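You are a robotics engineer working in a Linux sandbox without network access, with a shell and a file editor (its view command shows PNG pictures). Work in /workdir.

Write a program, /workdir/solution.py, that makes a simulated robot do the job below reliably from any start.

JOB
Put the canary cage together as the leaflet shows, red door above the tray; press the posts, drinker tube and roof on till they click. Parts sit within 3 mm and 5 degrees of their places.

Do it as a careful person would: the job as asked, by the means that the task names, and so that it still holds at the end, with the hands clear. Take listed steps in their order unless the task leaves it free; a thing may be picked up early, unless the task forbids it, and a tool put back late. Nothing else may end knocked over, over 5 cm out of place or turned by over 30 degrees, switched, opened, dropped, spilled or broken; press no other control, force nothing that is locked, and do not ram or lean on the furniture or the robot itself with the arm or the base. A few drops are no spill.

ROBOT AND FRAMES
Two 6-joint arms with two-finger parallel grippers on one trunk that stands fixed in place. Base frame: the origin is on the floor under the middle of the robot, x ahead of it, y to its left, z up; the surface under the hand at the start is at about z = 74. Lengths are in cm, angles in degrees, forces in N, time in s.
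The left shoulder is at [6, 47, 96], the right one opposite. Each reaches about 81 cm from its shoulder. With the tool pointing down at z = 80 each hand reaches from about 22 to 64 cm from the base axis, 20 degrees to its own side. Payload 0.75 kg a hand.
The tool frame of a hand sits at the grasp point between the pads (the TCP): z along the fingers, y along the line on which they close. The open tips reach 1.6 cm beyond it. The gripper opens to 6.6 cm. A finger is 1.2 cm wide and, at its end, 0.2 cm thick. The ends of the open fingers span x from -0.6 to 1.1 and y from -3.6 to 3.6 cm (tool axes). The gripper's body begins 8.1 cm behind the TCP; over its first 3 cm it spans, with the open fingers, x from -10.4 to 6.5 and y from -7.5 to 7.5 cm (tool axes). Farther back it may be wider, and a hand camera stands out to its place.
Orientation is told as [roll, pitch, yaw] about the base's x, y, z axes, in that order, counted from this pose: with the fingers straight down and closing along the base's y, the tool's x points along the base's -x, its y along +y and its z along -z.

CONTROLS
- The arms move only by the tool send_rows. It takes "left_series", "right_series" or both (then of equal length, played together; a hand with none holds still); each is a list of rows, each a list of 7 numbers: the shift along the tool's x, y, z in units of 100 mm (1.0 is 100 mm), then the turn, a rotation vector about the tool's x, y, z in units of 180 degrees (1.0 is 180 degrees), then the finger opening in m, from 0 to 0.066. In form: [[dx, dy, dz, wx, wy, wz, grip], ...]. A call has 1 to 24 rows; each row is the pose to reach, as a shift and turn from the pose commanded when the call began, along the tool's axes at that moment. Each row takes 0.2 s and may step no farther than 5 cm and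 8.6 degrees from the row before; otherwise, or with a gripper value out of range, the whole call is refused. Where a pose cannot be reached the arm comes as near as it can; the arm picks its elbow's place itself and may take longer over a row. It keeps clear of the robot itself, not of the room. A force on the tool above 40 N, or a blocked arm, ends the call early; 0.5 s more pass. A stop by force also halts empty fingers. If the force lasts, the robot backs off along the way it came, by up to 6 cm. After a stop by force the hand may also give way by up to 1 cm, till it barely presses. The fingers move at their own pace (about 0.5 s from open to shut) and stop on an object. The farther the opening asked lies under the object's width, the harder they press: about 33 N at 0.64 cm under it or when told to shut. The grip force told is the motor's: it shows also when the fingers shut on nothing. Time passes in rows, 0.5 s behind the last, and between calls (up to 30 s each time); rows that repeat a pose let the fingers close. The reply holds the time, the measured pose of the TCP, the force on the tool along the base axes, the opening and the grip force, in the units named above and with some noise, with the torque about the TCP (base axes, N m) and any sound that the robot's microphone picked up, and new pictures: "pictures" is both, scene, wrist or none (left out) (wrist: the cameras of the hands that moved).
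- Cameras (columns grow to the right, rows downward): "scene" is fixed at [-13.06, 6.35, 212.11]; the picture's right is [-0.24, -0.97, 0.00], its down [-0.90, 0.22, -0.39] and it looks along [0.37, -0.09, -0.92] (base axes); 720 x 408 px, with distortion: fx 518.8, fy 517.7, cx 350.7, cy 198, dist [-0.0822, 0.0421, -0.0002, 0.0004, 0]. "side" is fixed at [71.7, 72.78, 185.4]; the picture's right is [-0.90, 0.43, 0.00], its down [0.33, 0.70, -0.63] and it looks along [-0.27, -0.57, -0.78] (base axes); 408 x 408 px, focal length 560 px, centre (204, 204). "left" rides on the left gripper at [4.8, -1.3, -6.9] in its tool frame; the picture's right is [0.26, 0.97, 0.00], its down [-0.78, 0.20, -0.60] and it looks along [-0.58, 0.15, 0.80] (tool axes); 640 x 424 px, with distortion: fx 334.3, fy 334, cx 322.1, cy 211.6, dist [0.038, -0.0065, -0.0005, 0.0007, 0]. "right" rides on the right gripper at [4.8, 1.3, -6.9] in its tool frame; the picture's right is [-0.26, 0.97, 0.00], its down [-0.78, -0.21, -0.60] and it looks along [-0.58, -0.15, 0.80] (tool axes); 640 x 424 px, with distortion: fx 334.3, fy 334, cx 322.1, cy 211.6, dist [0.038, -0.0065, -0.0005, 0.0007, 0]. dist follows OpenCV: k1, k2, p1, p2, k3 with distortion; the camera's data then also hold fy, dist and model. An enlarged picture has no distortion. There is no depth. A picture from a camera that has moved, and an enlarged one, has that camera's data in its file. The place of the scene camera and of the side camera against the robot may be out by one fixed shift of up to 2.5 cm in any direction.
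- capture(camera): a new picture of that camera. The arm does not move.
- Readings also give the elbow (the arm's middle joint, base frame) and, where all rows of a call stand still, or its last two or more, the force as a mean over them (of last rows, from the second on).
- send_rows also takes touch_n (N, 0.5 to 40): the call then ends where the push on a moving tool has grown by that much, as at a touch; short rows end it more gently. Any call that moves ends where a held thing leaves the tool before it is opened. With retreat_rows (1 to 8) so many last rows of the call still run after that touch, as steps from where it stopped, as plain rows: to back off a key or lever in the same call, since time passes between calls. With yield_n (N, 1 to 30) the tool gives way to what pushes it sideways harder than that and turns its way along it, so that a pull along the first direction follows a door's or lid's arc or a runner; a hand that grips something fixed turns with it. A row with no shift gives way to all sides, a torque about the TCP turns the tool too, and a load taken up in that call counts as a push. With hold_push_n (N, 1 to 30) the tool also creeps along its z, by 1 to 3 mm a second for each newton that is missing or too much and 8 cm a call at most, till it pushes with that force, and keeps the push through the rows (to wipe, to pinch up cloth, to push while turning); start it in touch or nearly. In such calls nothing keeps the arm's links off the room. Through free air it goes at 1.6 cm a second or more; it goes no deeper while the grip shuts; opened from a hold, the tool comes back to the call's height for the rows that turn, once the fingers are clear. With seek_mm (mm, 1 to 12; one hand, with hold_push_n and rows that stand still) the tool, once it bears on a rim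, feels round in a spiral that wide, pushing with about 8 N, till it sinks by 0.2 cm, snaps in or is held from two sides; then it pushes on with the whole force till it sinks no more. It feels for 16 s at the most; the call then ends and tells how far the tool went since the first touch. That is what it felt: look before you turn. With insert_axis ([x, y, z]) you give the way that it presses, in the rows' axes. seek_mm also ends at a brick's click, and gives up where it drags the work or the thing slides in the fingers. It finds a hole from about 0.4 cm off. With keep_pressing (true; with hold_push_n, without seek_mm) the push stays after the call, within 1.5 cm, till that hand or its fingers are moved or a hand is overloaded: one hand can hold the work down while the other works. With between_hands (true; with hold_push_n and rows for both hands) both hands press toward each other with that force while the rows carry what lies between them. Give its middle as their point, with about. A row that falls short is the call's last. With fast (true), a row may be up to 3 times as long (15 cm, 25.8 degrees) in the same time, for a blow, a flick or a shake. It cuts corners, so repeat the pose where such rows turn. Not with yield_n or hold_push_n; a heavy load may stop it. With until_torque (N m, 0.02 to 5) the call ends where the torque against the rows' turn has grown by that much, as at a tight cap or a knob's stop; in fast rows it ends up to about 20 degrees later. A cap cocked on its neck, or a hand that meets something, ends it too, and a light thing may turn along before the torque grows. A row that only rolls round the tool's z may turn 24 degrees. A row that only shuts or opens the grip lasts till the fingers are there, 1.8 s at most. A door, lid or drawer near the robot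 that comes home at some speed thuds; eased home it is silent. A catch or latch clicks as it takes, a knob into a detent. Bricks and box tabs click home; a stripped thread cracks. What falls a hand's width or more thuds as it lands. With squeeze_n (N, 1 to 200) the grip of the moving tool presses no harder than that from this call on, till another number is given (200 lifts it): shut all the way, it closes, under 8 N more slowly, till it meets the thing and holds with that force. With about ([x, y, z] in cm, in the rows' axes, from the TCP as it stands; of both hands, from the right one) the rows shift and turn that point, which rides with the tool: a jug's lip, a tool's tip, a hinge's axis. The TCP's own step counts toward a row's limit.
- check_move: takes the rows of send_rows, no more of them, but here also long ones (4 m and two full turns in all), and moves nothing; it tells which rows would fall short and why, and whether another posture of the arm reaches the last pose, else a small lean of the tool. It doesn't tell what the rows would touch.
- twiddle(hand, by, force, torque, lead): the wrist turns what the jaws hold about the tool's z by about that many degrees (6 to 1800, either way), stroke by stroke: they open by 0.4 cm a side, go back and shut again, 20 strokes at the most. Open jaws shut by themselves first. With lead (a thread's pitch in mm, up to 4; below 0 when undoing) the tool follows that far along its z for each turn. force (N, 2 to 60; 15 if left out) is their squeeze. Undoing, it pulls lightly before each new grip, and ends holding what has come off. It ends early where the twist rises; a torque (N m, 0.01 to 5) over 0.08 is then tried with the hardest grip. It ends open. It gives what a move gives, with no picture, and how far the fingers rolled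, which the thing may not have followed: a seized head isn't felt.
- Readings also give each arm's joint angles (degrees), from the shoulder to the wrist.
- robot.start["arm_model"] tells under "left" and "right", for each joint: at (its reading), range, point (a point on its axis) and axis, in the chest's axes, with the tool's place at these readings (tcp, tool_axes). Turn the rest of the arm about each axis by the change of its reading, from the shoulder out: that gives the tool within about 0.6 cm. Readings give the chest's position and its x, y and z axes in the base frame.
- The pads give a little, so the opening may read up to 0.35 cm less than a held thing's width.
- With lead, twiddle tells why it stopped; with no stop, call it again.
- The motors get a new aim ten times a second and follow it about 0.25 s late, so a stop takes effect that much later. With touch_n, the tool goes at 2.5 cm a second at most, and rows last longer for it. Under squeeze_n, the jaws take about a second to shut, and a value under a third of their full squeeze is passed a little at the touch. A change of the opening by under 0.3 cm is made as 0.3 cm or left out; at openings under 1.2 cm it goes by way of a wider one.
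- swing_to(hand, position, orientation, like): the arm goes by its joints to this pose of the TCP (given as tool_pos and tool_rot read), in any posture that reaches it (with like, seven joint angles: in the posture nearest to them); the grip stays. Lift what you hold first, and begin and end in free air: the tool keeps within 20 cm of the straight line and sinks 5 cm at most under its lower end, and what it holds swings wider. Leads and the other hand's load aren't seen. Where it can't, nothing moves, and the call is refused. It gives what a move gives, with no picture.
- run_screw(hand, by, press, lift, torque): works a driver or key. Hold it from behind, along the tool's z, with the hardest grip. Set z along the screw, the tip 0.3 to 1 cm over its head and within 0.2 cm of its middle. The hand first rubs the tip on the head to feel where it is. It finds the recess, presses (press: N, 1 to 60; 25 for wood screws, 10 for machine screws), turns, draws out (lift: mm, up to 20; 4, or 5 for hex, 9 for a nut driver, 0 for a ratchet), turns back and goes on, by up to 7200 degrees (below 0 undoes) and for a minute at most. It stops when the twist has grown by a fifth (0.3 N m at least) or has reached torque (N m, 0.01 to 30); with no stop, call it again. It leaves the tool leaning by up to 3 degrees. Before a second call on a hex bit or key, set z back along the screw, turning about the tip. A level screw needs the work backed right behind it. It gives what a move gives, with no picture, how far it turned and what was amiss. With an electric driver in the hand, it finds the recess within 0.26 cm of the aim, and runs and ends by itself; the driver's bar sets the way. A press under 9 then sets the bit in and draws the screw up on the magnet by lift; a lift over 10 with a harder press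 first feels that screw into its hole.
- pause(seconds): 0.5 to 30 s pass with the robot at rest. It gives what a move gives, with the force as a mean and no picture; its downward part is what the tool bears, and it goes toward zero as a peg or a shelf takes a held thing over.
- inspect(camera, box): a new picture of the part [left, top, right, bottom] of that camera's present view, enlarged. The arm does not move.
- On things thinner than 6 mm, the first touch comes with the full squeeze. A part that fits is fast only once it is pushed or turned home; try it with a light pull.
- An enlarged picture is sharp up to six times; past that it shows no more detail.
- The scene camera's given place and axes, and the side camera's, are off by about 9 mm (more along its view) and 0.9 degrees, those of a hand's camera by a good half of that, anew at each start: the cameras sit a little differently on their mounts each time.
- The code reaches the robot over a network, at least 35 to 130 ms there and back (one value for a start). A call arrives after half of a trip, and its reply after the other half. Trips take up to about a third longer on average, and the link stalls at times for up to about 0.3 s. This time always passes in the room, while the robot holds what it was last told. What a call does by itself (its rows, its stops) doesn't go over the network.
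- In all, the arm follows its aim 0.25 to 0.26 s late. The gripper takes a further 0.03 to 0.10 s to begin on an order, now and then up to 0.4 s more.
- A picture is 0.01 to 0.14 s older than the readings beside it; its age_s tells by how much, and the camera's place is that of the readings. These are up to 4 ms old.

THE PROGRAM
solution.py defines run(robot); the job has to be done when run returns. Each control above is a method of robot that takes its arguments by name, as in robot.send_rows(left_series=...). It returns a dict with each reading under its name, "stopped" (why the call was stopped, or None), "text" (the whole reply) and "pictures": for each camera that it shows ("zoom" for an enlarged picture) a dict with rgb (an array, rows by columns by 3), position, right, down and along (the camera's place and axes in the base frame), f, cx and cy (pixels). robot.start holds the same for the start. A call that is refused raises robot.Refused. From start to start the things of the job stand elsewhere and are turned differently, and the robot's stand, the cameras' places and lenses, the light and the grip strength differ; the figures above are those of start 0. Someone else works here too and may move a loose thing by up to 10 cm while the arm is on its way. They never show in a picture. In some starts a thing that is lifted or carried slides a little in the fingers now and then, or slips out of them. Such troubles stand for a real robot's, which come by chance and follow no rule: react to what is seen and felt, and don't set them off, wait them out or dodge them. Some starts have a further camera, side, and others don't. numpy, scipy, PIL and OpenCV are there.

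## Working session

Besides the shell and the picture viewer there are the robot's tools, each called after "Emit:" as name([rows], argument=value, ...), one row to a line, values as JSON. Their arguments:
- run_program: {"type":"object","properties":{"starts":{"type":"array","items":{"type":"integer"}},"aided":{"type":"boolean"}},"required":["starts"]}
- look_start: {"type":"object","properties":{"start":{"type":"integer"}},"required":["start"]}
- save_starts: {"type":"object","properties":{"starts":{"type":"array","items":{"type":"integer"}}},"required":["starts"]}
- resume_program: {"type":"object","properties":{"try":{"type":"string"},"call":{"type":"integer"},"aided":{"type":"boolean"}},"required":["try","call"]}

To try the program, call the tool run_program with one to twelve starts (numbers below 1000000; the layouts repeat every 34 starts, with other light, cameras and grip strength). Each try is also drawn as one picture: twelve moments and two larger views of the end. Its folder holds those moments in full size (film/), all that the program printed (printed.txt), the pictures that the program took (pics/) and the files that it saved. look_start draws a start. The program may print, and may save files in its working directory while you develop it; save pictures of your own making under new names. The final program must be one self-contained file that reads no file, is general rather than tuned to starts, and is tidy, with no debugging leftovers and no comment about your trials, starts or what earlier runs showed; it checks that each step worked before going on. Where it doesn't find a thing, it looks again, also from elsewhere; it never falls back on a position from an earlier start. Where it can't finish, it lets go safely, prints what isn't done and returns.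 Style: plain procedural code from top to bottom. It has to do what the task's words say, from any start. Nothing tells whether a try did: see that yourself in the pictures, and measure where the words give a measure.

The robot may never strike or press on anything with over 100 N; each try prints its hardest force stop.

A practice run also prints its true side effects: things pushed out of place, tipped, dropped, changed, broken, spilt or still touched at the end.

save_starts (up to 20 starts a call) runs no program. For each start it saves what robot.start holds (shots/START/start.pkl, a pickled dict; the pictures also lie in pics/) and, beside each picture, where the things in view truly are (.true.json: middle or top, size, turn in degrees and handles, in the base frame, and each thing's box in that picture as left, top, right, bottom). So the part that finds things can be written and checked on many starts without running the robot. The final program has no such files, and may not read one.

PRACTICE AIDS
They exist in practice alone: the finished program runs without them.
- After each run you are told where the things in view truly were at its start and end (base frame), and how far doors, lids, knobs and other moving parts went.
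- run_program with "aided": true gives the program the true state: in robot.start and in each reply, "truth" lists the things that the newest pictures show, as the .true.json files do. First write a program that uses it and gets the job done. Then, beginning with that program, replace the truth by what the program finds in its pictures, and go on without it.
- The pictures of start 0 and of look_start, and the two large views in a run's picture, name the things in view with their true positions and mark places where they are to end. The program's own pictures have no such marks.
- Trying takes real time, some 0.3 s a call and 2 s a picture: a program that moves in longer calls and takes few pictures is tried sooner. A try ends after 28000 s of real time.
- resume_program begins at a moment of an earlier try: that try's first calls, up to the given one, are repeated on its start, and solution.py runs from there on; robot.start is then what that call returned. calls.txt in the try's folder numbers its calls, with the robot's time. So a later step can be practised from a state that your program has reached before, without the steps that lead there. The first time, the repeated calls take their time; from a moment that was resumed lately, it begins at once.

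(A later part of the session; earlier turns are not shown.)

```bash
cd /workdir/dev; cat src/i_plan.py
```

```text
# ---------------------------------------------------------------- where the parts go, and how they can be held

CLIP_SEAT, DOOR_SEAT = shift(0, 6, 4.6) @ turn("z", 180), shift(0, -6, 4.6)
SEATS = {"grille": [shift(z=2.6)], "tray": [shift(0, -2.4, 0.34)], "clip panel": [CLIP_SEAT], "door panel": [DOOR_SEAT],
         "post": [shift(x, y, 4.6) for x in (-10, 10) for y in (-6, 6)],
         "end panel": [shift(10 * s, 0, 4.6) @ turn("z", 90 * s) for s in (-1, 1)],
         "perch": [shift(x, 0, 11.6) for x in (-4.5, 4.5)], "cuttlebone": [CLIP_SEAT @ shift(0, 0.8, 8.2)],
         "foot": [DOOR_SEAT @ shift(7.17, -1.85, 2.1)], "tube": [shift(z=3.4)],
         "feeder": [shift(11.45 * s, 0, 5.9) @ turn("z", 90 * s) for s in (-1, 1)], "roof": [shift(z=18.7)]}
HOLDER = shift(0, -10, 4.1) @ turn("z", 90)

# The ways by which a part may come to its seat, as poses against the seat; it is let go at the last.
PANEL_WAY = [[shift(z=16.2), shift(z=8), shift()]]
LEANING = shift(z=-3.5) @ turn("x", -8) @ shift(z=3.5)
CORNERED = [shift(8.9 - inset, 5.1 - inset, z) @ turn("y", 5) @ turn("x", -8.5) @ shift(-8.9, -5.1)
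            for inset, z in ((0.8, 3.4), (0.52, 2.7), (-0.6, 0.05))]
WAYS = {"base": [[shift(z=2.5), shift()]], "post": [[shift(z=3.2), shift()]], "roof": [[shift(z=3), shift()]],
        "grille": [[turn("z", flip) @ step @ turn("z", flip) for step in (*CORNERED, shift())] for flip in (0, 180)],
        "tray": [[shift(0, -14, 2), shift(0, -13.2, 0.1), shift(y=-8.2)]],
        "clip panel": PANEL_WAY, "door panel": PANEL_WAY, "end panel": PANEL_WAY,
        "perch": [[shift(z=9.5) @ turn("z", a), shift(z=3.5) @ turn("z", a), shift(z=2.5), shift(z=0.4)] for a in (-32, 32)],
        "cuttlebone": [[shift(0, 2.5, 10.5) @ LEANING, shift(0, 1, 3.5) @ LEANING, shift(z=3) @ LEANING, shift(z=0.9) @ LEANING]],
        "foot": [[shift(0, -3.5, 1.5), shift(z=1.5), shift()]], "feeder": [[shift(0, -2.3, 1.7), shift(z=1.7), shift()]],
        "tube": [[shift(0, -0.8, 3), shift(z=1.5), shift()]]}
TIGHT = 0.12


def twins_of(kind):
    """The turns that leave a part as it is."""
    if kind == "perch":
        return [turn("z", flip) @ turn("y", roll) for flip in (0, 180) for roll in range(-40, 41, 10)]
    step = {"post": 90, "tube": 15, "grille": 180, "roof": 180, "end panel": 180, "cuttlebone": 180}.get(kind, 360)
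    return [turn("z", angle) for angle in range(0, 360, step)]


def pinches(point, yaw, width, most, cost=0.0, pose=np.eye(4), backs=(0.3, 0.9)):
    """Grasps on a point that close along the y axis turned by yaw, from above or tilted by up to most degrees."""
    return [(pose @ shift(*point) @ turn("z", yaw) @ DOWN @ turn("y", tilt) @ turn("z", flip) @ shift(-0.15, 0, -back),
             width, cost + 0.5 * back + 0.004 * abs(tilt))
            for tilt in range(-most, most + 1, 15) for flip in (0, 180) for back in backs]


def all_pinches(kind):
    if kind == "base":
        return sum([pinches((x, 6.3 * s, 4.2), 0, 2.2, 30, 0.2 * abs(x), backs=(0.7,)) for s in (-1, 1) for x in (-5, 0, 5)]
                   + [pinches((10.2 * s, 0, 4.2), 90, 2.4, 30, 1.5, backs=(0.7,)) for s in (-1, 1)], [])
    if kind == "tray":
        return pinches((0, -6.45, 1), 90, 2.4, 75) + sum([pinches((8.15 * s, y, 0.8), 90, 0.3, 60, 1 - 0.2 * y, backs=(1.1,)) for s in (-1, 1) for y in (-1.5, 0.5)], []) \
            + pinches((0, -5.1, 1.3), 0, 0.6, 45, 1, shift(2.8)) + pinches((0, -5.1, 1.3), 0, 0.6, 45, 1, shift(-2.8))
    if kind == "post":
        return sum([pinches((0, 0, z), yaw, 2.5 if yaw % 90 else 1.8, 105, 0.05 * z + 3 * bool(yaw % 90), backs=(0.2,))
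                    for z in (4, 7, 10, 12.6) for yaw in (0, 45, 90, 135)], []) \
            + sum([pinches((0, y, 0), 90, 1.8, 15, 4, turn("z", yaw) @ turn("x", 90), (1.1,)) for y in (4, 8) for yaw in range(0, 360, 90)], [])
    if "panel" in kind:
        half = 5.5 if kind == "end panel" else 9.5
        return sum([pinches((x, 0, 13.3), 0, 0.4, 75, 0.35 * abs(x), backs=(0.3,)) for x in np.linspace(2 - half, half - 2, 5)], [])
    if kind == "perch":
        return sum([pinches((0, y, 0), 90, 1.2, 60, 0.3 * abs(y), turn("y", roll)) for y in (-2, 0, 2) for roll in range(-30, 31, 15)], []) \
            + sum([pinches((0, y, 0), 90, 1.2, 0, 4 + 0.3 * abs(y), backs=(1.2,)) for y in (-2, 0, 2)], [])
    if kind == "cuttlebone":
        return sum([pinches((0, 0, z), 90, 3.1, 105, 0.2 * z) + pinches((0, 0, z), 0, 1, 105, 0.2 * z) for z in (0.5, 1.8)], []) \
            + sum([pinches((0, 0, 0), 90, 3.1, 0, 4, shift(z=-1.2) @ turn("x", side), (1.27,)) for side in (-90, 90)], [])
    if kind == "foot":
        return sum([pinches((0, 0, 2), yaw, 3, 90, abs(yaw - 90) / 30, backs=(0.5, 1.05)) for yaw in range(0, 180, 10)], []) \
            + pinches((0, 1.15, 2.9), 0, 5.3, 90, 5, backs=(1.1, 1.5))
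    if kind == "feeder":
        return sum([pinches((0, -0.4, z), 90, 4.4, 90, 0.1 * z) for z in (2, 3)], []) + pinches((0, -1.87, 3.3), 0, 0.25, 60, 1) \
            + sum([pinches((2.07 * s, -0.4, 3.3), 90, 0.25, 45, 1.5) for s in (-1, 1)], []) \
            + pinches((0, -0.4, 1.3), 0, 3.2, 105, 5, backs=(0.6,))
    if kind == "tube":
        return sum([pinches((0, 0, 3.6), yaw, 2.78, 120, backs=(0.5, 1.0)) for yaw in range(0, 180, 15)], [])
    return pinches((0, 0, 1.4), 90, 0.56, 75) if kind == "grille" else pinches((0, 0, 6.25), 0, 1.26, 75)


def hand_gap(pose, width, points):
    """The least gap (cm, up to 1) between points and a hand at a pose; the body is given a wider berth."""
    shape = hand_shape(round(width, 1))
    local = points_near(shape, pose, points, 1.5)
    return min(1.0, (outside(shape, local).min(1) - BERTH).min()) if len(local) else 1.0


@lru_cache(maxsize=None)
def grasps_of(kind):
    """The holds on a part: each is a cost, the tool's pose in the part's frame and the width between the pads."""
    return [(cost, pose, width) for pose, width, cost in all_pinches(kind)
            if min(hand_gap(pose, width + more, SHAPES[kind]["fine"]) for more in (0.3, 1.2)) > 0]


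def close_room(hand, spot, name, planned=False):
    """What is in the way of an arm that moves a part, with closely set points near spot. The other arm will make room."""
    without = family_of(name)
    clouds = [apply(pose_of(other), thing["shape"]["fine"]) for other, thing in things.items()
              if thing["shape"] and other not in without and norm(pose_of(other)[:3, 3] - spot) < 45]
    if holder_of(name) == OTHER[hand] and not planned:
        clouds.append(apply(pose_of(OTHER[hand]), hand_shape(round(arms[OTHER[hand]]["width"], 1))["fine"]))
    fine = np.vstack([*clouds, state.clutter])
    return {**room_for(hand, without, alone=True), "fine": np.asfortranarray(fine[norm(fine - spot, axis=1) < 34]), "known": {},
            "load": SHAPES[kind_of(name)]["corners"], "tight": -0.1 if holder_of(name) == hand else TIGHT}


def way_cost(hand, poses, width, room):
    """What it costs in closeness to things that the arm stands at these poses of its tool; infinite where it can't."""
    least = 1.0
    for pose in poses:
        key = round(width, 1), np.round(pose * 50).astype(int).tobytes()
        if key not in room["known"]:
            tips = apply(pose, hand_shape(round(width, 1))["corners"][:16])
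            free = min(floor_gap(tips), hand_gap(pose, width, room["fine"]))
            q = joints_for(hand, pose) if free > room["tight"] else None
            room["known"][key] = -1 if q is None else min(free, clearance(hand, q, room, width, fingers=False) - 0.7)
        least = min(least, room["known"][key])
        if least <= room["tight"]:
            return np.inf
    return 4 * max(0.6 - least, 0)


def way_strain(hand, poses):
    """The worst strain along poses of the tool (the last axis but two runs along the way)."""
    q = solve_joints(hand, poses)
    jump = np.abs(np.diff(q, axis=-2)).max((-1, -2))
    return np.where(jump < 70, strain(hand, q).max(-1), np.inf)


def way_off(hand, tool, width, room):
    """The best place for an open hand to come from to a grasp, or go to after it, with its cost."""
    offs = [tool @ shift(z=-4.5), shift(z=3.5) @ tool @ shift(z=-1.5), shift(z=5) @ tool]
    costs = []
    for off in offs:
        costs.append(0.7 * len(costs) + way_cost(hand, [blend(tool, off, 0.5), off], width, room)
                     + 0.3 * way_strain(hand, np.array([tool, off])))
        if costs[-1] < 1:
            break
    return min(costs), offs[int(np.argmin(costs))]


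def lift_of(name, pose):
    """Where a part goes first when it is taken up: straight up, and out from under the deck."""
    kind = kind_of(name)
    under = DECK_EDGE + 1.5 - apply(pose, SHAPES[kind]["corners"])[:, 0].min()
    if ("panel" in kind or kind == "post") and pose[2, 2] > 0.9:
        return pose @ shift(z=3.2)
    return shift(max(under, 0), 0, 2 if under > 0 else 3.5 if kind == "cuttlebone" else 2.5) @ pose


def stop_cost(hand, name, pose, grasp, width, room):
    """What it costs to take a part up, or put it down, at a pose."""
    cost = way_cost(hand, [pose @ grasp], width + 1.2, room)
    cost += cost < np.inf and way_cost(hand, [lift_of(name, pose) @ grasp], width, room)
    return cost + (cost < np.inf and way_off(hand, pose @ grasp, width + 1.2, room)[0])


def route_cost(hand, route, grasp, width, room):
    if floor_gap(apply(route[0], room["load"])) < 0.5:
        return np.inf
    cost = way_cost(hand, [route[-1] @ grasp], width + 0.7, room)
    cost += cost < np.inf and way_cost(hand, route[:-1] @ grasp, width, room)
    return cost + (cost < np.inf and way_off(hand, route[-1] @ grasp, width + 0.7, room)[0])


def holds_on(hand, name):
    """The grasps that a hand has or can get on a part where it is, each as (cost, pose in the part's frame, width)."""
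    parent, pose = things[name]["parent"], pose_of(name)
    if parent in HANDS:
        return [(0.0, inv(things[name]["pose"]), arms[hand]["span"])] if parent == hand else []
    costs, poses, widths = (np.array(column) for column in zip(*grasps_of(kind_of(name))))
    costs = costs + way_strain(hand, np.stack([pose @ poses, lift_of(name, pose) @ poses], 1))
    room = close_room(hand, pose[:3, 3], name)
    holds = [(costs[k] + stop_cost(hand, name, pose, poses[k], widths[k], room), poses[k], widths[k])
             for k in np.nonzero(costs < np.inf)[0]]
    return sorted([hold for hold in holds if hold[0] < np.inf], key=lambda hold: hold[0])


def routes_to(kind, seat, ways=None):
    """For each way to a seat and each twin of the part, the part's poses along it."""
    return np.array([[seat @ step @ twin for step in way] for way in ways or WAYS[kind] for twin in twins_of(kind)])


def seatings(hand, name, routes, holds, count=1):
    """The best pairs of a hold and a route (in the room's frame), each as (cost, hold, number of the route)."""
    if not holds:
        return []
    table = way_strain(hand, routes[:, None] @ np.array([hold[1] for hold in holds])[:, None]) + [hold[0] for hold in holds]
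    room, found = close_room(hand, routes[0, -1, :3, 3], name, True), {}
    for r, k in zip(*np.unravel_index(np.argsort(table, axis=None), table.shape)):
        bound = sorted(option[0] for option in found.values())[count - 1] if len(found) >= count else np.inf
        if table[r, k] >= bound:
            break
        cost = table[r, k] + route_cost(hand, routes[r], *holds[k][1:], room)
        if cost < found.get(k, [np.inf])[0]:
            found[k] = cost, holds[k], r
    return sorted(found.values(), key=lambda option: option[0])[:count]


def bare_spots(name):
    """Points on the table that are clear of all things but this one, and of the room that has to stay free."""
    spots = PLAN[55:140:5, 55:350:5].reshape(-1, 3)
    near = room_for(None, family_of(name), alone=True)["tree"].query(spots)[0]
    near = np.minimum(near, cKDTree(state.keep_free).query(spots)[0] - 4)
    size = radius_of(SHAPES[kind_of(name)])
    return spots[(near > size + 2) & (state.table[tuple(cells_of(spots).T)] > 0.7 * size + 2)]


def stops_for(name, aloft):
    """Poses in which a part can wait for a new grasp: on the table, or in the air between the hands."""
    kind, now = kind_of(name), pose_of(name)
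    if aloft:
        leans = [turn("x", a) for a in (-30, 0, 30)] + [turn("y", a) for a in (-45, 45)] + [turn("x", 90), turn("y", 90)]
        spots, poses = [(x, y, z) for x in (28, 38) for y in (-10, 0, 10) for z in (102, 108)], leans
        poses = [pose @ shift(*-middle_of(SHAPES[kind])) for pose in poses]
    else:
        spots = bare_spots(name)
        spots = spots[spots[:, 0] > DECK_EDGE + 13] if kind == "cuttlebone" else spots
        spots = some_of(spots[np.argsort(norm(spots - (35, 0, TABLE), axis=1))], 45)
        if kind == "feeder" and set(state.seated) == {"grille", "tray"}:
            spots += list(apply(pose_of("grille"), [(x, 0, 0.3) for x in (-4.5, 4.5)]))
        rests = rests_of(kind) if kind == "cuttlebone" else rests_of(kind)[:1]
        poses = [max([rest @ twin for rest in rests for twin in twins_of(kind)], key=lambda pose: pose[2, :3] @ now[2, :3])]
    return np.array([shift(*spot) @ turn("z", yaw) @ pose for spot in spots for yaw in range(0, 360, 20) for pose in poses]).reshape(-1, 4, 4)


def hands_apart(old, new):
    """For two lists of holds on one part: the gaps (cm, up to 1) between the two hands, both a little open."""
    clouds = [apply(pose, hand_shape(round(width + 1.2, 1))["fine"]) for _, pose, width in new]
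    return np.array([[hand_gap(pose, width + 0.8, cloud) for cloud in clouds] for _, pose, width in old])


def pass_cost(stop, giver, old, taker, new, name, rooms):
    """What it costs to pass a part from one grasp to another at a stop."""
    cost, spot = 0.0, stop[:3, 3].round(-1)
    for hand, (_, grasp, width), (_, facing, span) in ((giver, old, new), (taker, new, old)):
        if (hand, *spot) not in rooms:
            rooms[(hand, *spot)] = close_room(hand, spot, name, True)
        room = rooms[(hand, *spot)]
        if stop[2, 3] < TABLE + 10:
            cost += stop_cost(hand, name, stop, grasp, width, room)
        else:
            q, load = solve_joints(hand, stop @ grasp), apply(inv(grasp), SHAPES[kind_of(name)]["cloud"])
            bodies = arm_bodies(OTHER[hand], solve_joints(OTHER[hand], stop @ facing), span + 0.8)
            limbs = np.vstack([apply(pose, shape["cloud"]) for shape, pose in bodies[1:]])
            if not clearance(hand, q, {**room, "points": np.vstack([room["points"], limbs])}, width, load) > 2.5:
                return np.inf
            room = {**room, "known": {}, "fine": np.vstack([room["fine"], apply(bodies[0][1], bodies[0][0]["fine"])])}
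            cost += way_off(hand, stop @ grasp, width + 1.0, room)[0]
        if cost == np.inf:
            break
    return cost


def some_of(items, count):
    """The first third of so many items, and the rest spread over what remains."""
    rest = range(count // 3, len(items))
    return list(items[:count // 3]) + [items[k] for k in rest[::len(rest) // (count - count // 3) + 1]]


def plan_relay(name, holds, routes, aloft):
    """The best stop between a hold that a hand can get and one that suits the routes; without routes, any will do."""
    stops, rooms, options = stops_for(name, aloft), {}, []
    if not len(stops) or not any(holds.values()):
        return {"cost": np.inf}

    def usable(some):
        return [hold for hold in some if apply(stops[0] @ hold[1], hand_shape(round(hold[2] + 1.2, 1))["corners"])[:, 2].min() > TABLE + TIGHT]

    def table(hand, some):
        tools = stops[:, None] @ np.array([hold[1] for hold in some])
        after = tools @ shift(z=-4.5) if aloft else shift(z=3) @ tools
        upward = np.maximum(tools[..., 2, 2] + 0.1, 0)
        return way_strain(hand, np.stack([tools, after], 2)) + 6 * upward + [hold[0] for hold in some]

    every = usable(sorted(grasps_of(kind_of(name)), key=lambda hold: hold[0]))
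    olds = {hand: some_of(usable(holds[hand]), 75) for hand in HANDS}
    news = {hand: some_of(every if routes is None else [(cost, *hold[1:]) for cost, hold, _ in seatings(hand, name, routes, every, 90)], 75)
            for hand in HANDS}
    tables = [{hand: table(hand, some[hand]) for hand in HANDS if some[hand]} for some in (olds, news)]
    far = norm(stops[:, :3, 3] - pose_of(name)[:3, 3], axis=1)[:, None] / 40
    for giver, taker in itertools.product(*tables):
        a, b = tables[0][giver], tables[1][taker]
        if aloft and giver != taker:
            apart = hands_apart(olds[giver], news[taker])
            i, j = np.nonzero(apart > 0.5)
            total = a[:, i] + b[:, j] + far + 4 * (1 - apart[i, j])
            options += [(total[s, k], s, giver, i[k], taker, j[k]) for s in range(len(stops)) for k in np.argsort(total[s])[:2]]
        elif not aloft:
            options += [(a[s, i] + b[s, j] + far[s, 0], s, giver, i, taker, j)
                        for s in range(len(stops)) for i in np.argsort(a[s])[:2] for j in np.argsort(b[s])[:2]]
    best = {"cost": np.inf}
    for cost, s, giver, i, taker, j in sorted(options)[:1500]:
        if cost + 2.3 >= best["cost"]:
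            break
        cost += 2 + pass_cost(stops[s], giver, olds[giver][i], taker, news[taker][j], name, rooms)
        if cost < best["cost"]:
            best = {"cost": cost, "hand": giver, "hold": olds[giver][i], "stop": stops[s], "new hold": news[taker][j]}
    return best


def plan_for(name, routes, direct):
    """How a part gets along one of the routes: straight away, or, if that costs too much, by way of a stop for a new grasp."""
    holds = {hand: holds_on(hand, name) for hand in HANDS}
    plans = [{"cost": cost, "hand": hand, "hold": hold, "route": r} for hand in HANDS if routes is not None
             for cost, hold, r in seatings(hand, name, routes, holds[hand])] + [{"cost": np.inf}]
    slender = kind_of(name) in ("post", "perch") or "panel" in name or name == "cuttlebone" and routes is not None
    if not slender and all(plan["cost"] > direct for plan in plans):
        plans.append(plan_relay(name, holds, routes, False))
    if name != "base" and routes is not None and all(plan["cost"] > direct for plan in plans):
        plans.append(plan_relay(name, holds, routes, True))
    return min(plans, key=lambda plan: plan["cost"])
```

```bash
cd /workdir/dev; cat src/m_run.py src/k_sites.py
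```

```text
# ---------------------------------------------------------------- the job

def get_ready():
    for hand in HANDS:
        take_aim(hand)
        run_path(hand, [raised(joints_now(hand), 15), rest_angles(hand)])
    missing = survey()
    for hand in HANDS:
        calibrate(hand)
        park(hand)
    for name in missing:
        find(name)
    state.site = site_for_cage()
    state.keep_free = apply(state.site, FLOOR_PLAN)


def stand_for(name):
    """Moves the base, if need be, to where the grille or the tray can be put in."""
    site = site_for(name)
    log("site", name, site[:3, 3], yaw_of(site), "moved", gap(site, pose_of("base")), "cage site", state.site[:3, 3])
    needed = apply(site, ROOM_FOR[name])
    state.keep_free = np.vstack([needed, apply(state.site, FLOOR_PLAN)])
    if name == "tray" or gap(site, pose_of("base"))[0] > 0:
        make_room(needed, 3)
    move_base(site, 0.7)


def bring_over(name, hand):
    """Puts a part down on an arm's own side, with its front towards that arm."""
    spots = bare_spots(name)
    spots = spots[np.argsort(norm(spots - (30, 0.65 * SHOULDER[hand][1], TABLE), axis=1))[:5]]
    poses = [shift(*spot) @ turn("z", np.degrees(np.arctan2(*(spot - SHOULDER[hand])[1::-1])) - 90) for spot in spots]
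    hand, route = fetch(name, np.array([[lift_of(name, pose), pose] for pose in poses]), None)
    put_down(hand, name, route[-1])


def stand_for_cage():
    """Moves the base to its site. While it is still low, each arm gets a feeder within its reach."""
    site = site_for_cage()
    state.keep_free = np.vstack([apply(pose, FLOOR_PLAN) for pose in (site, pose_of("base"))])
    make_room(apply(site, FLOOR_PLAN), 7)
    move_base(site, 1.5)
    state.keep_free = apply(pose_of("base"), FLOOR_PLAN)
    for hand in HANDS:
        name = min(("feeder 1", "feeder 2"), key=lambda name: norm(centre_of(name) - SHOULDER[hand]))
        if norm(centre_of(name) - SHOULDER[hand]) > 55:
            bring_over(name, hand)
    close_tray()


def fit_next(kind):
    """Fits one more part of a kind: the farthest free seat comes first, with the part that suits it best."""
    names = [name for name in things if kind_of(name) == kind and name not in state.seated]
    taken = [pose[:3, 3] for name, pose in state.seated.items() if kind_of(name) == kind]
    seats = [seat for seat in SEATS[kind] if all(norm(seat[:3, 3] - place) > 3 for place in taken)]
    names = [name for name in names if holder_of(name)] or names
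    seat = max(seats, key=lambda seat: (pose_of("base") @ seat)[0, 3] + 0.2 * norm((pose_of("base") @ seat)[:3, 3] - centre_of(names[0])))
    if kind in ("grille", "tray") and things[kind]["parent"] is None:
        stand_for(kind)
    if things[names[0]]["parent"] == "perch rack":
        glance("scene", "perch rack", wary=True)
    if kind in ("clip panel", "door panel") and things[kind]["parent"] == "panel rack":
        bring_rack_near(kind)
    if len(names) > 1:
        routes = pose_of("base") @ routes_to(kind, seat)
        names.sort(key=lambda name: (plan_for(name, routes, np.inf if kind == "post" else 9.0)["cost"], norm(centre_of(name) - routes[0, -1, :3, 3])))
    fit(names[0], seat)


def check_table():
    """Looks from above whether the loose things still are where they were, and seeks those that are not."""
    astray = []
    for y in (-35, 20):
        pic = take_picture("scene", (42, y, TABLE), 32)
        names = [name for name in loose(things) if name not in RACKED and (centre_of(name)[1] < -8) == (y < 0)]
        astray += [name for name in names if sight(pic, name, 0.35) is False]
    for name in astray:
        if glance("scene", name, 0.35) is False:
            draw_back()
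            if glance("scene", name, 0.35) is False:
                forget(name)
    for name, thing in things.items():
        if thing["shape"] is None and thing["parent"] is None and "camera" not in name:
            find(name)


def recover(trouble):
    """After a mishap: gives up what has fallen for lost, doubts what did not show, and frees the empty hands."""
    for hand, arm in arms.items():
        arm["needs"] = []
        if has_lost(hand):
            name, arm["holds"] = arm["holds"], None
            lose(name)
    for hand, arm in arms.items():
        if arm["holds"] is None:
            if clearance(hand, joints_now(hand), room_for(hand)) < 1:
                slide(hand, shift(z=2) @ pose_of(hand) @ shift(z=-3), free=False)
            park(hand)
    if isinstance(trouble, Astray):
        unsettle(trouble.args[0])
        state.faint.add(trouble.args[0])
    if isinstance(trouble, OutOfReach) and trouble.args[0] in loose(things):
        forget(trouble.args[0])
        state.fallen.discard(trouble.args[0])


def finish():
    close_tray()
    for hand in HANDS:
        park(hand, 60)


STEPS = ["ready", "grille", "tray", "tray home", "cage site", *["post"] * 4, "clip panel", "door panel", "rack",
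         "end panel", "end panel", "perch", "perch", "cuttlebone", "foot", "feeder", "feeder", "tube", "roof", "finish"]
CHORES = {"ready": get_ready, "tray home": close_tray, "cage site": stand_for_cage,
          "rack": put_rack_back, "finish": finish}


def do_step(step):
    """Does a step of the job, and tries it again after a mishap."""
    trouble, state.faint = None, set()
    for attempt in range(5):
        try:
            if trouble:
                print(f"{step}: {trouble}; trying again")
                recover(trouble)
            if trouble and step != "ready" or step not in ("ready", "tray home", "rack", "finish"):
                check_table()
            if isinstance(trouble, OutOfReach) or step in ("grille", "tray") and attempt == 2:
                empty_hands()
            if isinstance(trouble, OutOfReach) and trouble.args[0] in loose(things):
                clear_around(trouble.args[0])
            return CHORES[step]() if step in CHORES else fit_next(step)
        except (Trouble, state.robot.Refused) as error:
            trouble = error
            checkpoint("trouble")
    raise trouble


def give_up():
    """Puts down what the hands hold, and draws them back."""
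    for hand in HANDS:
        try:
            empty_hands()
            park(hand, 60)
        except (Trouble, state.robot.Refused) as trouble:
            print(f"The {hand} hand stays where it is: {trouble}")


def run(robot):
    begin(robot)
    for done, step in enumerate(STEPS):
        try:
            do_step(step)
        except Exception as trouble:
            give_up()
            print(f"Stopped: {trouble}. Not done: {', '.join(STEPS[done:])}")
            return
    print("The cage is put together.")


# ---------------------------------------------------------------- where the cage is built

SMALL = ("cuttlebone", "foot", "tube", "feeder 1", "feeder 2")
FLOOR_PLAN = surface_points([box((-11.4, 11.4), (-7.4, 7.4), (0, 1), GREEN)], 1.5)
ROOM_FOR = {"grille": FLOOR_PLAN, "tray": np.vstack([FLOOR_PLAN, surface_points([box((-9, 9), (-24.5, -7.4), (0, 1), GREEN)], 1.5)])}


def plan_of(name):
    """A thing, with all that is on it, as seen from above."""
    return cKDTree(np.vstack([apply(pose_of(kin), things[kin]["shape"]["cloud"]) for kin in family_of(name) if things[kin]["shape"]])[:, :2])


def on_table(points):
    return state.table[tuple(cells_of(points).T)].min() > 0.5


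def movable():
    """The small parts on the table that a hand can get at."""
    return [name for name in loose(SMALL) if any(holds_on(hand, name) for hand in HANDS)]


def site_for_cage():
    """The pose, door towards the robot, at which both arms reach best and least has to be moved out of the way."""
    options, small = [], movable()
    clouds = {name: plan_of(name) for name in loose(things) if name not in ("base", "grille", "tray")}
    for x, y, yaw in itertools.product(range(32, 43, 2), range(-6, 7, 2), (-100, -90, -80)):
        pose = shift(x, y, TABLE) @ turn("z", yaw)
        floor = apply(pose, FLOOR_PLAN)
        cost = ((x - 35) / 3.5) ** 2 + ((y + 1) / 4) ** 2 + ((yaw + 90) / 15) ** 2 + 100 * (not on_table(floor))
        for name, cloud in clouds.items():
            near = cloud.query(floor[:, :2])[0].min()
            if name in small:
                cost += (2.5 if name == "cuttlebone" else 0.7) * (near < 7)
            else:
                cost += 3 * max((3 if name == "post rack" else 2.5) - near, 0) ** 2
        options.append((cost, len(options), pose))
    return min(options)[2]


@lru_cache(maxsize=None)
def push_tools():
    """Poses of the tool in which the foremost corner of the shut fingers, along y, lies at the origin."""
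    tools = [turn("z", aside) @ turn("x", tilt) @ DOWN @ turn("z", spin) @ shift(-0.14, 0, -1.6)
             for aside in (-30, 0, 30) for tilt in (0, 20, 30, 40, 60) for spin in (0, 90, 180, 270)]
    tips = [point for point in hand_shape(0.0)["corners"] if point[2] > 1]
    return np.array([shift(y=-apply(tool, tips)[:, 1].max()) @ tool for tool in tools])


def pushes(base, spots):
    """Ways for shut fingers to push along the base's y axis, with their leading corner passing through some spots."""
    return np.array([base @ shift(*spot) for spot in spots]) @ push_tools()[:, None]


def tray_pushes(base, out):
    return pushes(base, [(0, -11 - out, 4.5), (0, -11 - out, 0.9), (0, -9.1, 0.9)])


def best_push(name, ways):
    """The cost, the hand and the way of the best push on a part."""
    best = np.inf, None, None
    for hand in HANDS:
        costs, room = way_strain(hand, ways), {**close_room(hand, ways[0, 1, :3, 3], name), "tight": 0}
        for k in np.argsort(costs):
            if costs[k] < best[0] and (cost := costs[k] + way_cost(hand, ways[k], 0.0, room)) < best[0]:
                best = cost, hand, ways[k]
    return best


def seating_cost(name, holds):
    """What it costs at the least to bring a part to its seat with one of the holds that each hand has on it."""
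    routes = pose_of("base") @ routes_to(name, SEATS[name][0])
    return min([np.inf] + [found[0] for hand in HANDS for found in seatings(hand, name, routes, holds[hand])])


def cost_at(pose, name, holds):
    """What it would cost to put the grille or the tray in, with the base at a pose."""
    things["base"]["pose"] = pose
    cost = best_push(name, tray_pushes(pose, 8.2))[0] if name == "tray" else 0
    direct = seating_cost(name, holds) if cost < np.inf else 0
    return cost + (direct if direct < 7 else min(direct, 7 + seating_cost(name, dict.fromkeys(HANDS, grasps_of(name)))))


def site_for(name):
    """The pose of the base at which the grille or the tray goes in with least ado, if possible with room to spare."""
    now, small, holds = pose_of("base"), movable(), {hand: holds_on(hand, name) for hand in HANDS}
    options = []
    for pose in [now] + [shift(x, y, TABLE) @ turn("z", yaw) for x, y, yaw in
                         itertools.product(range(30, 49, 3), range(-18, 13, 3), range(120, 271, 15))]:
        cost = 0 if pose is now else 2 + gap(now, pose)[0] / 20 + gap(now, pose)[1] / 200 + abs(wrap(yaw_of(pose) + 90)) / 200
        if name == "tray":
            cost += min(way_strain(hand, tray_pushes(pose, 8.2)).min() for hand in HANDS)
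        if (name != "tray" or on_table(apply(pose, [(0, -13, 0)]))) and (pose is now or on_table(apply(pose, FLOOR_PLAN))):
            options.append((cost, len(options), pose))
    clouds = {other: plan_of(other) for other in loose(things) if other != "base"}
    best, kept = (np.inf, None), {other: thing.copy() for other, thing in things.items()}
    for cost, _, pose in sorted(options):
        if cost > best[0] - 0.5:
            break
        floor, near = ({other: cloud.query(apply(pose, points)[:, :2])[0].min() for other, cloud in clouds.items()}
                       for points in (FLOOR_PLAN, ROOM_FOR[name]))
        if pose is not now and floor.get(name, 9) < 1.5 or any(near[other] < 1.5 for other in clouds if other not in (name, *small)):
            continue
        for other in small:
            if near[other] < 3:
                cost += 2.5 if other == "cuttlebone" else 0.5
                forget(other)
        more = cost_at(pose, name, holds)
        if cost + more < best[0] and pose is not now:
            more = min(cost_at(shift(-1) @ pose, name, holds), more + 6)
        best = min(best, (cost + more, pose), key=lambda option: option[0])
        for other, thing in kept.items():
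            things[other].update(thing)
    log("site cost", name, best[0])
    if best[1] is None:
        raise Trouble(f"there is no room to put the {name} in")
    return best[1]


def make_room(points, wide):
    """Sets aside the small parts that stand near some points."""
    for name in movable():
        if plan_of(name).query(points[:, :2])[0].min() < wide:
            set_aside(name)


def clear_around(name):
    """Helps the arms to get at a part on the table: small parts near it are set aside, or else the part itself."""
    around = apply(pose_of(name), SHAPES[kind_of(name)]["cloud"])
    near = [other for other in movable() if other != name and plan_of(other).query(around[:, :2])[0].min() < 5]
    state.keep_free = np.vstack([state.keep_free, around])
    for other in near or {name} & set(SMALL):
        set_aside(other)


def move_base(site, within):
    if np.greater(gap(site, pose_of("base")), (within, 4 * within)).any():
        hand, _ = fetch("base", routes_to("base", site), None)
        put_down(hand, "base", site)


# ---------------------------------------------------------------- bringing the panels within reach

def rack_along(pivot, angle):
    """The poses through which the panel rack goes as it swings about a point on its long axis."""
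    steps = np.linspace(0, angle, int(abs(angle) / 4) + 2)
    return np.array([pose_of("panel rack") @ shift(pivot) @ turn("z", step) @ shift(-pivot) for step in steps])


def rack_handle(pivot, angle):
    """The best hold by which to swing the rack: (cost, hand, the end panel farther from the pivot, grasp, width)."""
    name = "end panel 1" if pivot > 0 else "end panel 2"
    way = rack_along(pivot, angle) @ things[name]["pose"]
    options = [(cost + way_strain(hand, way @ grasp), hand, name, grasp, width) for hand in HANDS
               if things[name]["parent"] == "panel rack" for cost, grasp, width in holds_on(hand, name)]
    return min(options, key=lambda option: option[0], default=(np.inf,))


def swing_rack(pivot, angle):
    """Drags the rack round by an end panel, which stays in its slot."""
    rack, floor = things["panel rack"], np.vstack([apply(pose, SHAPES["panel rack"]["cloud"]) for pose in rack_along(pivot, angle)])
    state.keep_free = np.vstack([state.keep_free, floor])
    make_room(floor, 1.5)
    for _ in range(4):
        cost, *handle = rack_handle(pivot, angle)
        if cost < np.inf and take_hold(*handle):
            break
    else:
        raise Trouble("the panel rack can't be moved")
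    hand, name = handle[:2]
    way, tool = rack_along(pivot, angle), inv(pose_of("panel rack")) @ pose_of(hand)
    put_thing(name, "panel rack", tool @ things[name]["pose"], spread((0.8, 0.05, 0.04), (2, 0.2, 0.3)))
    arms[hand]["holds"] = None
    follow(hand, list(np.linspace(*solve_joints(hand, way[:2] @ tool), 3)[1:]) + list(solve_joints(hand, way[2:] @ tool)), False)
    rack["pose"] = way[-1]
    loosen("panel rack", (0.8, 0.6, 0), (0, 0, 4))
    let_go(hand, name)
    measure(["panel rack", *left_in("panel rack")], "base", [centre_of(name), centre_of("panel rack")], 17, 0.25, [hand])


def bring_rack_near(name):
    """Swings the rack, no farther than it takes, if a panel in it is out of easy reach."""
    rack = things["panel rack"]
    others = [plan_of(other) for other in loose(things) if other != "panel rack" and other not in SMALL]
    now, best = rack["pose"], (np.inf, 0, 0)
    for pivot, angle in [(0, 0)] + [(s * pivot, s * angle) for angle in range(8, 45, 6) for pivot in (10, 7, 14) for s in (1, -1)]:
        cost = (1.5 + abs(angle) / 12 + abs(abs(pivot) - 10) / 6) * bool(angle)
        if cost < best[0]:
            rack["pose"] = goal = rack_along(pivot, angle)[-1]
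            cost += seating_cost(name, {hand: holds_on(hand, name) for hand in HANDS})
            rack["pose"] = now
            if angle and cost < best[0]:
                near = min(cloud.query(apply(goal, SHAPES["panel rack"]["cloud"])[:, :2])[0].min() for cloud in others)
                cost += 3 * max(2 - near, 0) + 0.3 * rack_handle(pivot, angle)[0]
            best = min(best, (cost, pivot, angle))
    log("rack", best)
    if best[2]:
        state.rack_home = state.rack_home or (now, best[1])
        swing_rack(*best[1:])


def put_rack_back():
    """Swings the rack back to about where it stood."""
    for part in (0.9, 0.65, 0.45) if state.rack_home else ():
        home, pivot = state.rack_home
        angle = part * wrap(yaw_of(home) - yaw_of(pose_of("panel rack")))
        log("rack back", gap(home, pose_of("panel rack")))
        if np.greater(gap(home, pose_of("panel rack")), (3.2, 20)).any() and rack_handle(pivot, angle)[0] < 3:
            swing_rack(pivot, angle)
```

```bash
cd /workdir/dev; cat src/f_motion.py src/e_belief.py
```

```text
# ---------------------------------------------------------------- moving an arm

SAG = np.array([0, 0.026, 0.022, 0.055, 0.03, 0])
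STICK = np.array([0.28, 0.1, 0.35, 0.15, 0.15, 0.22])
GAINS = np.array([43, 265, 227, 78, 37, 10.4])


def lags(hand, read):
    """How far past their angles the joints are aimed to bear the arm's weight, and their dead bands (degrees)."""
    links = link_poses(hand, read)
    twists = np.degrees(joint_twists(links))
    lever = -(twists[:3] - skew(apply(links[5], (0, 0, -10))) @ twists[3:])[2]
    band = STICK + arms[hand]["stick"] + np.abs(lever) * [0, 0.012, 0, 0, 0, 0]
    return arms[hand]["trim"] - SAG * lever, np.maximum(band, 0.05)


def give_for(hand, force, point):
    """How far past their angles the joints are aimed (degrees) so that the hand pushes with a force (N) at a point."""
    twists = np.degrees(joint_twists(link_poses(hand, joints_now(hand))))
    return np.degrees(force @ (twists[:3] - skew(point) @ twists[3:]) / 100 / GAINS)


def has_lost(hand):
    """Whether the fingers have closed further than the part that they held lets them."""
    arm = arms[hand]
    return arm["holds"] is not None and arm["width"] < max(arm["span"] - 0.6, 0.35 * arm["span"])


def send(hand, poses):
    """Sends the tool's aim through these poses. False if the arm was stopped or fell short."""
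    arm, poses, done = arms[hand], list(poses), True
    while poses:
        back, rows, last = inv(arm["aim"]), [], np.zeros(6)
        while poses and len(rows) < 24:
            row = untwist(back @ poses[0])
            over = max(norm(row[:3] - last[:3]) / 4.9, np.degrees(norm(row[3:] - last[3:])) / 8.4)
            if rows and (norm(row[3:]) > 2.6 or over > 1 and norm(row[3:]) > 1):
                break
            if over > 1:
                poses.insert(0, blend(arm["aim"], poses[0], 0.5))
                continue
            arm["aim"], last = poses.pop(0), row
            rows.append([*(row[:3] / 10).tolist(), *(row[3:] / np.pi).tolist(), arm["grip"] / 100])
        reply = note(state.robot.send_rows(**{hand + "_series": rows}))
        if reply["stopped"] or "out of reach" in reply["text"]:
            log(hand, "stopped:", reply["text"].split("\n")[-2:])
            arm.update(aim=tool_at(hand, arm["read"]), adrift=True)
            if arm["holds"]:
                note(state.robot.pause(seconds=1))
            done, poses = False, []
        for side in filter(has_lost, HANDS):
            raise Trouble(f"the {kind_of(arms[side]['holds'])} has slipped out of the fingers")
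    return done


def take_aim(hand):
    """In free air, gives the arm an aim that is known, at about the place where it stands."""
    arm = arms[hand]
    aim = tool_at(hand, arm["read"] + lags(hand, arm["read"])[0])
    angles = Rotation.from_matrix((aim @ DOWN)[:3, :3]).as_euler("xyz", degrees=True)
    try:
        note(state.robot.swing_to(hand=hand, position=aim[:3, 3].tolist(), orientation=angles.tolist()))
        arm.update(aim=aim, adrift=False)
    except state.robot.Refused:
        arm.update(aim=tool_at(hand, arm["read"]) if arm["aim"] is None else arm["aim"], adrift=True)


def follow(hand, path, free=True, press=None, hold=0):
    """Takes the joints through true angles, one set for each row, aiming past their sag and friction.

    Moves in free air teach the sag and the friction. With press, the aim also gives way for that force (N)."""
    arm = arms[hand]
    reads = [arm["read"]] + [q - arm["offset"] - arm["flex"] for q in path]
    way, aims = np.zeros(6), []
    for k in range(1, len(reads)):
        way = np.clip((reads[min(k + 1, len(path))] - reads[max(k - 2, 0)]) / 0.06, -1, 1)
        sag, band = lags(hand, reads[k])
        aims.append(reads[k] + sag + way * band + (0 if press is None else press * k / len(path)))
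    done = send(hand, [tool_at(hand, q) for q in aims + aims[-1:] * hold])
    if done and free:
        sag, band = lags(hand, arm["read"])
        rest = aims[-1] - arm["read"] - sag
        slid = (arm["read"] - reads[0]) * way > 0.1
        miss = np.clip(rest - np.where(slid, way * band, np.clip(rest, -band, band)), -0.8, 0.8)
        arm["trim"] = np.clip(arm["trim"] + 0.45 * miss, -1.2, 1.2)
        arm["stick"] = np.clip(arm["stick"] + 0.1 * miss * way * slid, -0.15, 0.4)
    return done


def line_to(hand, goal, pace=1.5, start=None):
    """True joint angles along a straight line of the tool, pace cm apart. None if a part is out of reach."""
    start = pose_of(hand) if start is None else start
    length, angle = gap(start, goal)
    count = int(max(length / pace, angle / (2.5 * pace))) + 1
    path = solve_joints(hand, np.array([blend(start, goal, k / count) for k in range(count + 1)]))
    return list(path[1:]) if np.abs(np.diff(path, axis=0)).max() < 25 else None


def slide(hand, goal, pace=1.5, free=True):
    path = line_to(hand, goal, pace)
    if path is None:
        raise Trouble(f"the {hand} arm can't follow the line")
    return follow(hand, path, free)


def settle(hand, goal, tolerance, points=((0, 0, 0),), axes=np.eye(3), tries=5):
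    """Corrects the tool in free air till its points read close to where they lie at goal, along some axes."""
    for k in range(tries):
        miss = norm((apply(pose_of(hand), points) - apply(goal, points)) @ axes.T, axis=1).max()
        log("   settle", hand, "%.3f" % miss)
        if miss < tolerance * (1 + 0.15 * k):
            return
        slide(hand, goal, 1.0)


def set_grip(hand, width, rows=3):
    arms[hand]["grip"] = float(np.clip(width, 0, 6.6))
    send(hand, [arms[hand]["aim"]] * rows)


# ---------------------------------------------------------------- keeping clear

def free_hands():
    return [hand for hand in HANDS if arms[hand]["holds"] is None]


def holder_of(name):
    while name in things:
        name = things[name]["parent"]
    return name


def room_for(hand, without=(), alone=False):
    """Points on everything that is in an arm's way."""
    clouds = [apply(pose_of(name), thing["shape"]["cloud"]) for name, thing in things.items()
              if thing["shape"] and name not in without and (hand is None or holder_of(name) != hand)]
    clouds += [state.clutter, np.linspace((DECK_EDGE, -70, DECK), (DECK_EDGE, 70, DECK), 100)]
    if not alone:
        clouds += [apply(pose, shape["cloud"]) for shape, pose in arm_bodies(OTHER[hand])] + arms[OTHER[hand]]["needs"]
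    points = np.asfortranarray(np.vstack(clouds))
    return {"points": points, "tree": cKDTree(points)}


def floor_gap(points):
    """How far points stay over the table, and over the robot's own deck."""
    over_deck = np.maximum(points[:, 0] - DECK_EDGE, points[:, 2] - DECK)
    return min(points[:, 2].min() - TABLE, over_deck.min())


def clearance(hand, q, room, width=None, load=None, fingers=True):
    """The least gap (cm, up to 4) between the arm at true angles q, or its load of points, and the room."""
    least, bodies = 4.0, arm_bodies(hand, q, width)
    for shape, pose in bodies:
        near = points_near(shape, pose, room["points"], 4)
        first = 0 if fingers or shape is not bodies[0][0] else len(shape["solids"]) - 1
        if len(near):
            least = min(least, outside(shape, near)[first:].min())
        least = min(least, floor_gap(apply(pose, shape["corners"][16 if first else 0:])))
    if load is not None:
        points = apply(bodies[0][1], load)
        least = min(least, floor_gap(points), room["tree"].query(points, distance_upper_bound=5)[0].min() - 0.4)
    return least


def load_of(hand):
    """Points, in the tool's axes, on all that a hand carries."""
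    clouds = [apply(inv(pose_of(hand)) @ pose_of(name), thing["shape"]["cloud"]) for name, thing in things.items()
              if thing["shape"] and holder_of(name) == hand]
    return np.vstack(clouds) if clouds else None


def sweep(hand, a, b):
    """How far (cm) the hand's farthest parts travel between two sets of joint angles, and how far it turns."""
    poses = [tool_at(hand, a + (b - a) * part) for part in np.linspace(0, 1, 7)]
    steps = np.array([gap(p, q) for p, q in zip(poses, poses[1:])]).max(0) * 6
    return steps[0], steps[1]


def leg_is_clear(hand, a, b, room, load, ends, margin):
    """Whether the arm keeps a margin from a to b; near the path's two ends it may be as close as it is there."""
    length, angle = sweep(hand, a, b)
    count = int((length + 0.25 * angle) / (0.8 + 0.7 * margin)) + 2
    for k in sorted(range(count + 1), key=lambda k: abs(k - count / 2)):
        q = a + (b - a) * k / count
        need = min([margin] + [room_there + 0.04 * margin * np.abs(q - end).max() for end, room_there in ends]) - 0.25
        if clearance(hand, q, room, load=load) < need:
            return False
    return True


def raised(q, lift):
    return np.clip(q + lift * np.array([0, -1, 0.25, 0, 0.75, 0]), LOWEST, HIGHEST)


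def ways_out(hand, end, clear, trail=()):
    """Short paths from a posture into freer air: along a line of the tool, then lifting the arm, or back along a trail."""
    tool = tool_at(hand, end)
    outs = [out for cm in (4, 9) for out in (tool @ shift(z=-cm), shift(z=cm) @ tool)] + [shift(3, 0, 3) @ tool]
    firsts = [[end]] + [[end, q] for q in (joints_for(hand, out) for out in outs) if q is not None and clear(end, q)]
    ways = list(enumerate(firsts))
    for k, way in enumerate(firsts[:1] + firsts[1:][-2:]):
        tops = [raised(way[-1], lift) for lift in (10, 22, 40)]
        tops += [raised(way[-1] + state.random.normal(size=6) * [15, 10, 15, 20, 20, 20], 20) for _ in range(3)]
        ways += [(2 + 2 * k + 1.5 * j, way + [q]) for j, q in enumerate(tops) if clear(way[-1], q)]
    legs = list(itertools.takewhile(lambda leg: clear(*leg), zip([end, *trail], trail)))
    return ways + [(2 + k, [end, *trail[:k + 1]]) for k in range(len(legs))]


def find_path(hand, goal, room):
    start, load = joints_now(hand), load_of(hand)
    ends = [(q, clearance(hand, q, room, load=load)) for q in (start, goal)]
    for margin in (2.5, 1.4, 0.7) if ends[1][1] > 0.1 else ():
        def clear(a, b):
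            return leg_is_clear(hand, a, b, room, load, ends, margin)

        if clear(start, goal):
            return [goal]
        pairs = itertools.product(ways_out(hand, start, clear, arms[hand]["trail"]), ways_out(hand, goal, clear))
        for (_, out), (_, back) in sorted(pairs, key=lambda pair: pair[0][0] + pair[1][0])[1:200]:
            if clear(out[-1], back[-1]):
                return out[1:] + back[::-1]
    return None


def run_path(hand, path):
    if arms[hand].get("adrift", True):
        take_aim(hand)
    rows, a = [], joints_now(hand)
    arms[hand]["trail"] = [*path[::-1], a]
    for b in path:
        length, angle = sweep(hand, a, b)
        count = int(max(length / 4.4, angle / 7.6)) + 1
        speeds = np.ones(count) if count < 3 else np.r_[0.5, np.ones(count - 1), 0.5]
        rows += [a + (b - a) * part for part in np.cumsum(speeds) / speeds.sum()]
        a = b
    if not follow(hand, rows):
        raise Trouble(f"the {hand} arm was stopped on its way")


def rest_angles(hand, inward=25):
    return np.array([-inward if hand == "left" else inward, -55, 125, 0, 95, 0.0])


def path_to(hand, goal, remedy):
    """A clear way to true joint angles; where there is none, the remedy is tried first."""
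    path = find_path(hand, goal, room_for(hand))
    if path is None:
        remedy()
        path = find_path(hand, goal, room_for(hand))
    if path is None:
        raise Trouble(f"no clear way for the {hand} arm")
    return path


def park(hand, inward=25):
    """Takes an arm to its rest; out of a tight spot, it goes back the way it came."""
    goal = rest_angles(hand, inward)
    if np.abs(joints_now(hand) - goal).max() > 8:
        run_path(hand, path_to(hand, goal, lambda: run_path(hand, arms[hand]["trail"])))


def travel(hand, goal):
    """Takes the arm to true joint angles by a clear way; the other arm makes room if it has to."""
    run_path(hand, path_to(hand, goal, lambda: arms[OTHER[hand]]["holds"] or park(OTHER[hand])))


def reserve(hand, poses):
    """Keeps the other arm out of the room that an arm and its load need at these poses of the tool."""
    other, load = OTHER[hand], load_of(hand)
    needs = [apply(pose, shape["cloud"]) for q in solve_joints(hand, np.array(poses)) if not np.isnan(q).any()
             for shape, pose in arm_bodies(hand, q)] + [apply(pose, load) for pose in poses if load is not None]
    if needs and arms[other]["holds"] is None and clearance(other, joints_now(other), {"points": np.vstack(needs)}) < 2.5:
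        park(other)
    arms[hand]["needs"] = needs


# ---------------------------------------------------------------- what is known, and how well
# One Kalman filter holds the arms' joint errors, the cameras' mounts and every thing's pose. A pose is kept against
# the thing's parent: the room (None), the hand that holds it, or the part that it sits on.

FLEX = np.array([0.2, 0.18, 0.2, 0.35, 0.35, 0.35])


def new_slot(cov):
    size = len(state.cov)
    state.cov = np.pad(state.cov, (0, 6))
    state.cov[size:, size:] = cov
    return slice(size, size + 6)


def add_thing(name, shape, parent, pose, cov):
    things[name] = {"shape": shape, "votes": 0, "slot": things[name]["slot"] if name in things else new_slot(cov)}
    put_thing(name, parent, pose, cov)


def put_thing(name, parent, pose, cov):
    """Starts anew with a thing, at this pose against its parent."""
    things[name].update(parent=parent, pose=pose)
    slot = things[name]["slot"]
    state.cov[slot], state.cov[:, slot] = 0, 0
    state.cov[slot, slot] = cov


def loosen(name, cm, degrees, axes=np.eye(4)):
    slot = things[name]["slot"]
    state.cov[slot, slot] += spread(cm, degrees, axes)


def pose_of(name):
    if name is None:
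        return np.eye(4)
    if name in HANDS:
        return tool_at(name, joints_now(name))
    return pose_of(things[name]["parent"]) @ things[name]["pose"]


def family_of(name):
    """A thing, and all that sits on it."""
    return [name] + [kin for other, thing in things.items() if thing["parent"] == name for kin in family_of(other)]


def slope_of(name):
    """How a hand or thing moves (as a twist at the base frame's origin) with the filter's unknowns."""
    if name is None:
        return np.zeros((6, len(state.cov)))
    if name in HANDS:
        slope = slope_of(None)
        twists = joint_twists(link_poses(name, joints_now(name)))
        slope[:, arms[name]["offset slot"]] = slope[:, arms[name]["flex slot"]] = twists
        return slope
    slope = slope_of(things[name]["parent"])
    slope[:, things[name]["slot"]] = adjoint(pose_of(name))
    return slope


def gain_of(slope, info, cov):
    """The filter's gain for a sight of slope @ unknowns that holds this information."""
    across = cov @ slope.T
    return across @ np.linalg.solve(np.eye(6) + info @ slope @ across, info)


def learn(slope, change, info):
    """Takes in that slope @ unknowns is best changed by change, after a sight with this information."""
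    across = state.cov @ slope.T
    step = across @ np.linalg.solve(slope @ across + 1e-10 * np.eye(6), change)
    state.cov -= gain_of(slope, info, state.cov) @ across.T
    state.cov = (state.cov + state.cov.T) / 2
    for arm in arms.values():
        arm["offset"] += step[arm["offset slot"]]
        arm["flex"] += step[arm["flex slot"]]
    for thing in things.values():
        thing["pose"] = thing["pose"] @ twist(step[thing["slot"]])


def read_tool(reply, hand):
    rot = Rotation.from_euler("xyz", reply[hand + "_tool_rot"], degrees=True).as_matrix()
    return frame(rot, reply[hand + "_tool_pos"]) @ DOWN


def note(reply):
    """Takes in a reply's readings. The passing part of a joint's error is forgotten as the arm moves."""
    for hand, arm in arms.items():
        if hand + "_tool_pos" not in reply:
            continue
        told = np.delete(reply[hand + "_joint angles"], 2) * np.where([1, 0, 0, 1, 0, 1], -1 if hand == "left" else 1, 1)
        read = solve_joints(hand, read_tool(reply, hand))
        if not np.abs(read - told).max() < 3:
            read = told
        keep = np.exp(-(np.abs(read - arm.get("read", read)).max() / 40) ** 1.4)
        slot = arm["flex slot"]
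        state.cov[slot] *= keep
        state.cov[:, slot] *= keep
        state.cov[slot, slot] += np.diag(FLEX ** 2) * (1 - keep ** 2)
        arm.update(read=read, flex=arm["flex"] * keep, width=reply[hand + "_gripper_width"],
                   force=np.array(reply[hand + "_ft_force"], float))
    state.heard += " ".join(line for line in reply.get("text", "").split("\n") if line.startswith("heard"))
    return reply


def begin(robot):
    arms.clear()
    things.clear()
    state.robot, state.cov, state.heard, state.lens = robot, np.zeros((0, 0)), "", {}
    state.random, state.clutter, state.seated = np.random.default_rng(1), np.zeros((0, 3)), {}
    state.faint, state.fallen, state.rack_home = set(), set(), None
    SHAPES["base"] = base_shape()
    for hand in HANDS:
        arms[hand] = {"offset": np.zeros(6), "flex": np.zeros(6), "trim": np.zeros(6), "stick": np.zeros(6),
                      "offset slot": new_slot(np.diag([1.5, 0.8, 0.8, 2.5, 2.5, 2.5]) ** 2),
                      "flex slot": new_slot(np.diag(FLEX ** 2)), "aim": None, "grip": 6.6, "holds": None, "needs": [], "trail": []}
    note(robot.start)
    for camera in ("scene", *HANDS):
        shot = robot.start["pictures"][camera]
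        state.lens[camera] = lens_of(shot)
        if camera == "scene":
            add_thing("scene camera", None, None, told_pose(shot), spread(1.2, 1.0))
        else:
            add_thing(camera + " camera", None, camera, inv(pose_of(camera)) @ told_pose(shot), spread(0.7, 0.6))
```

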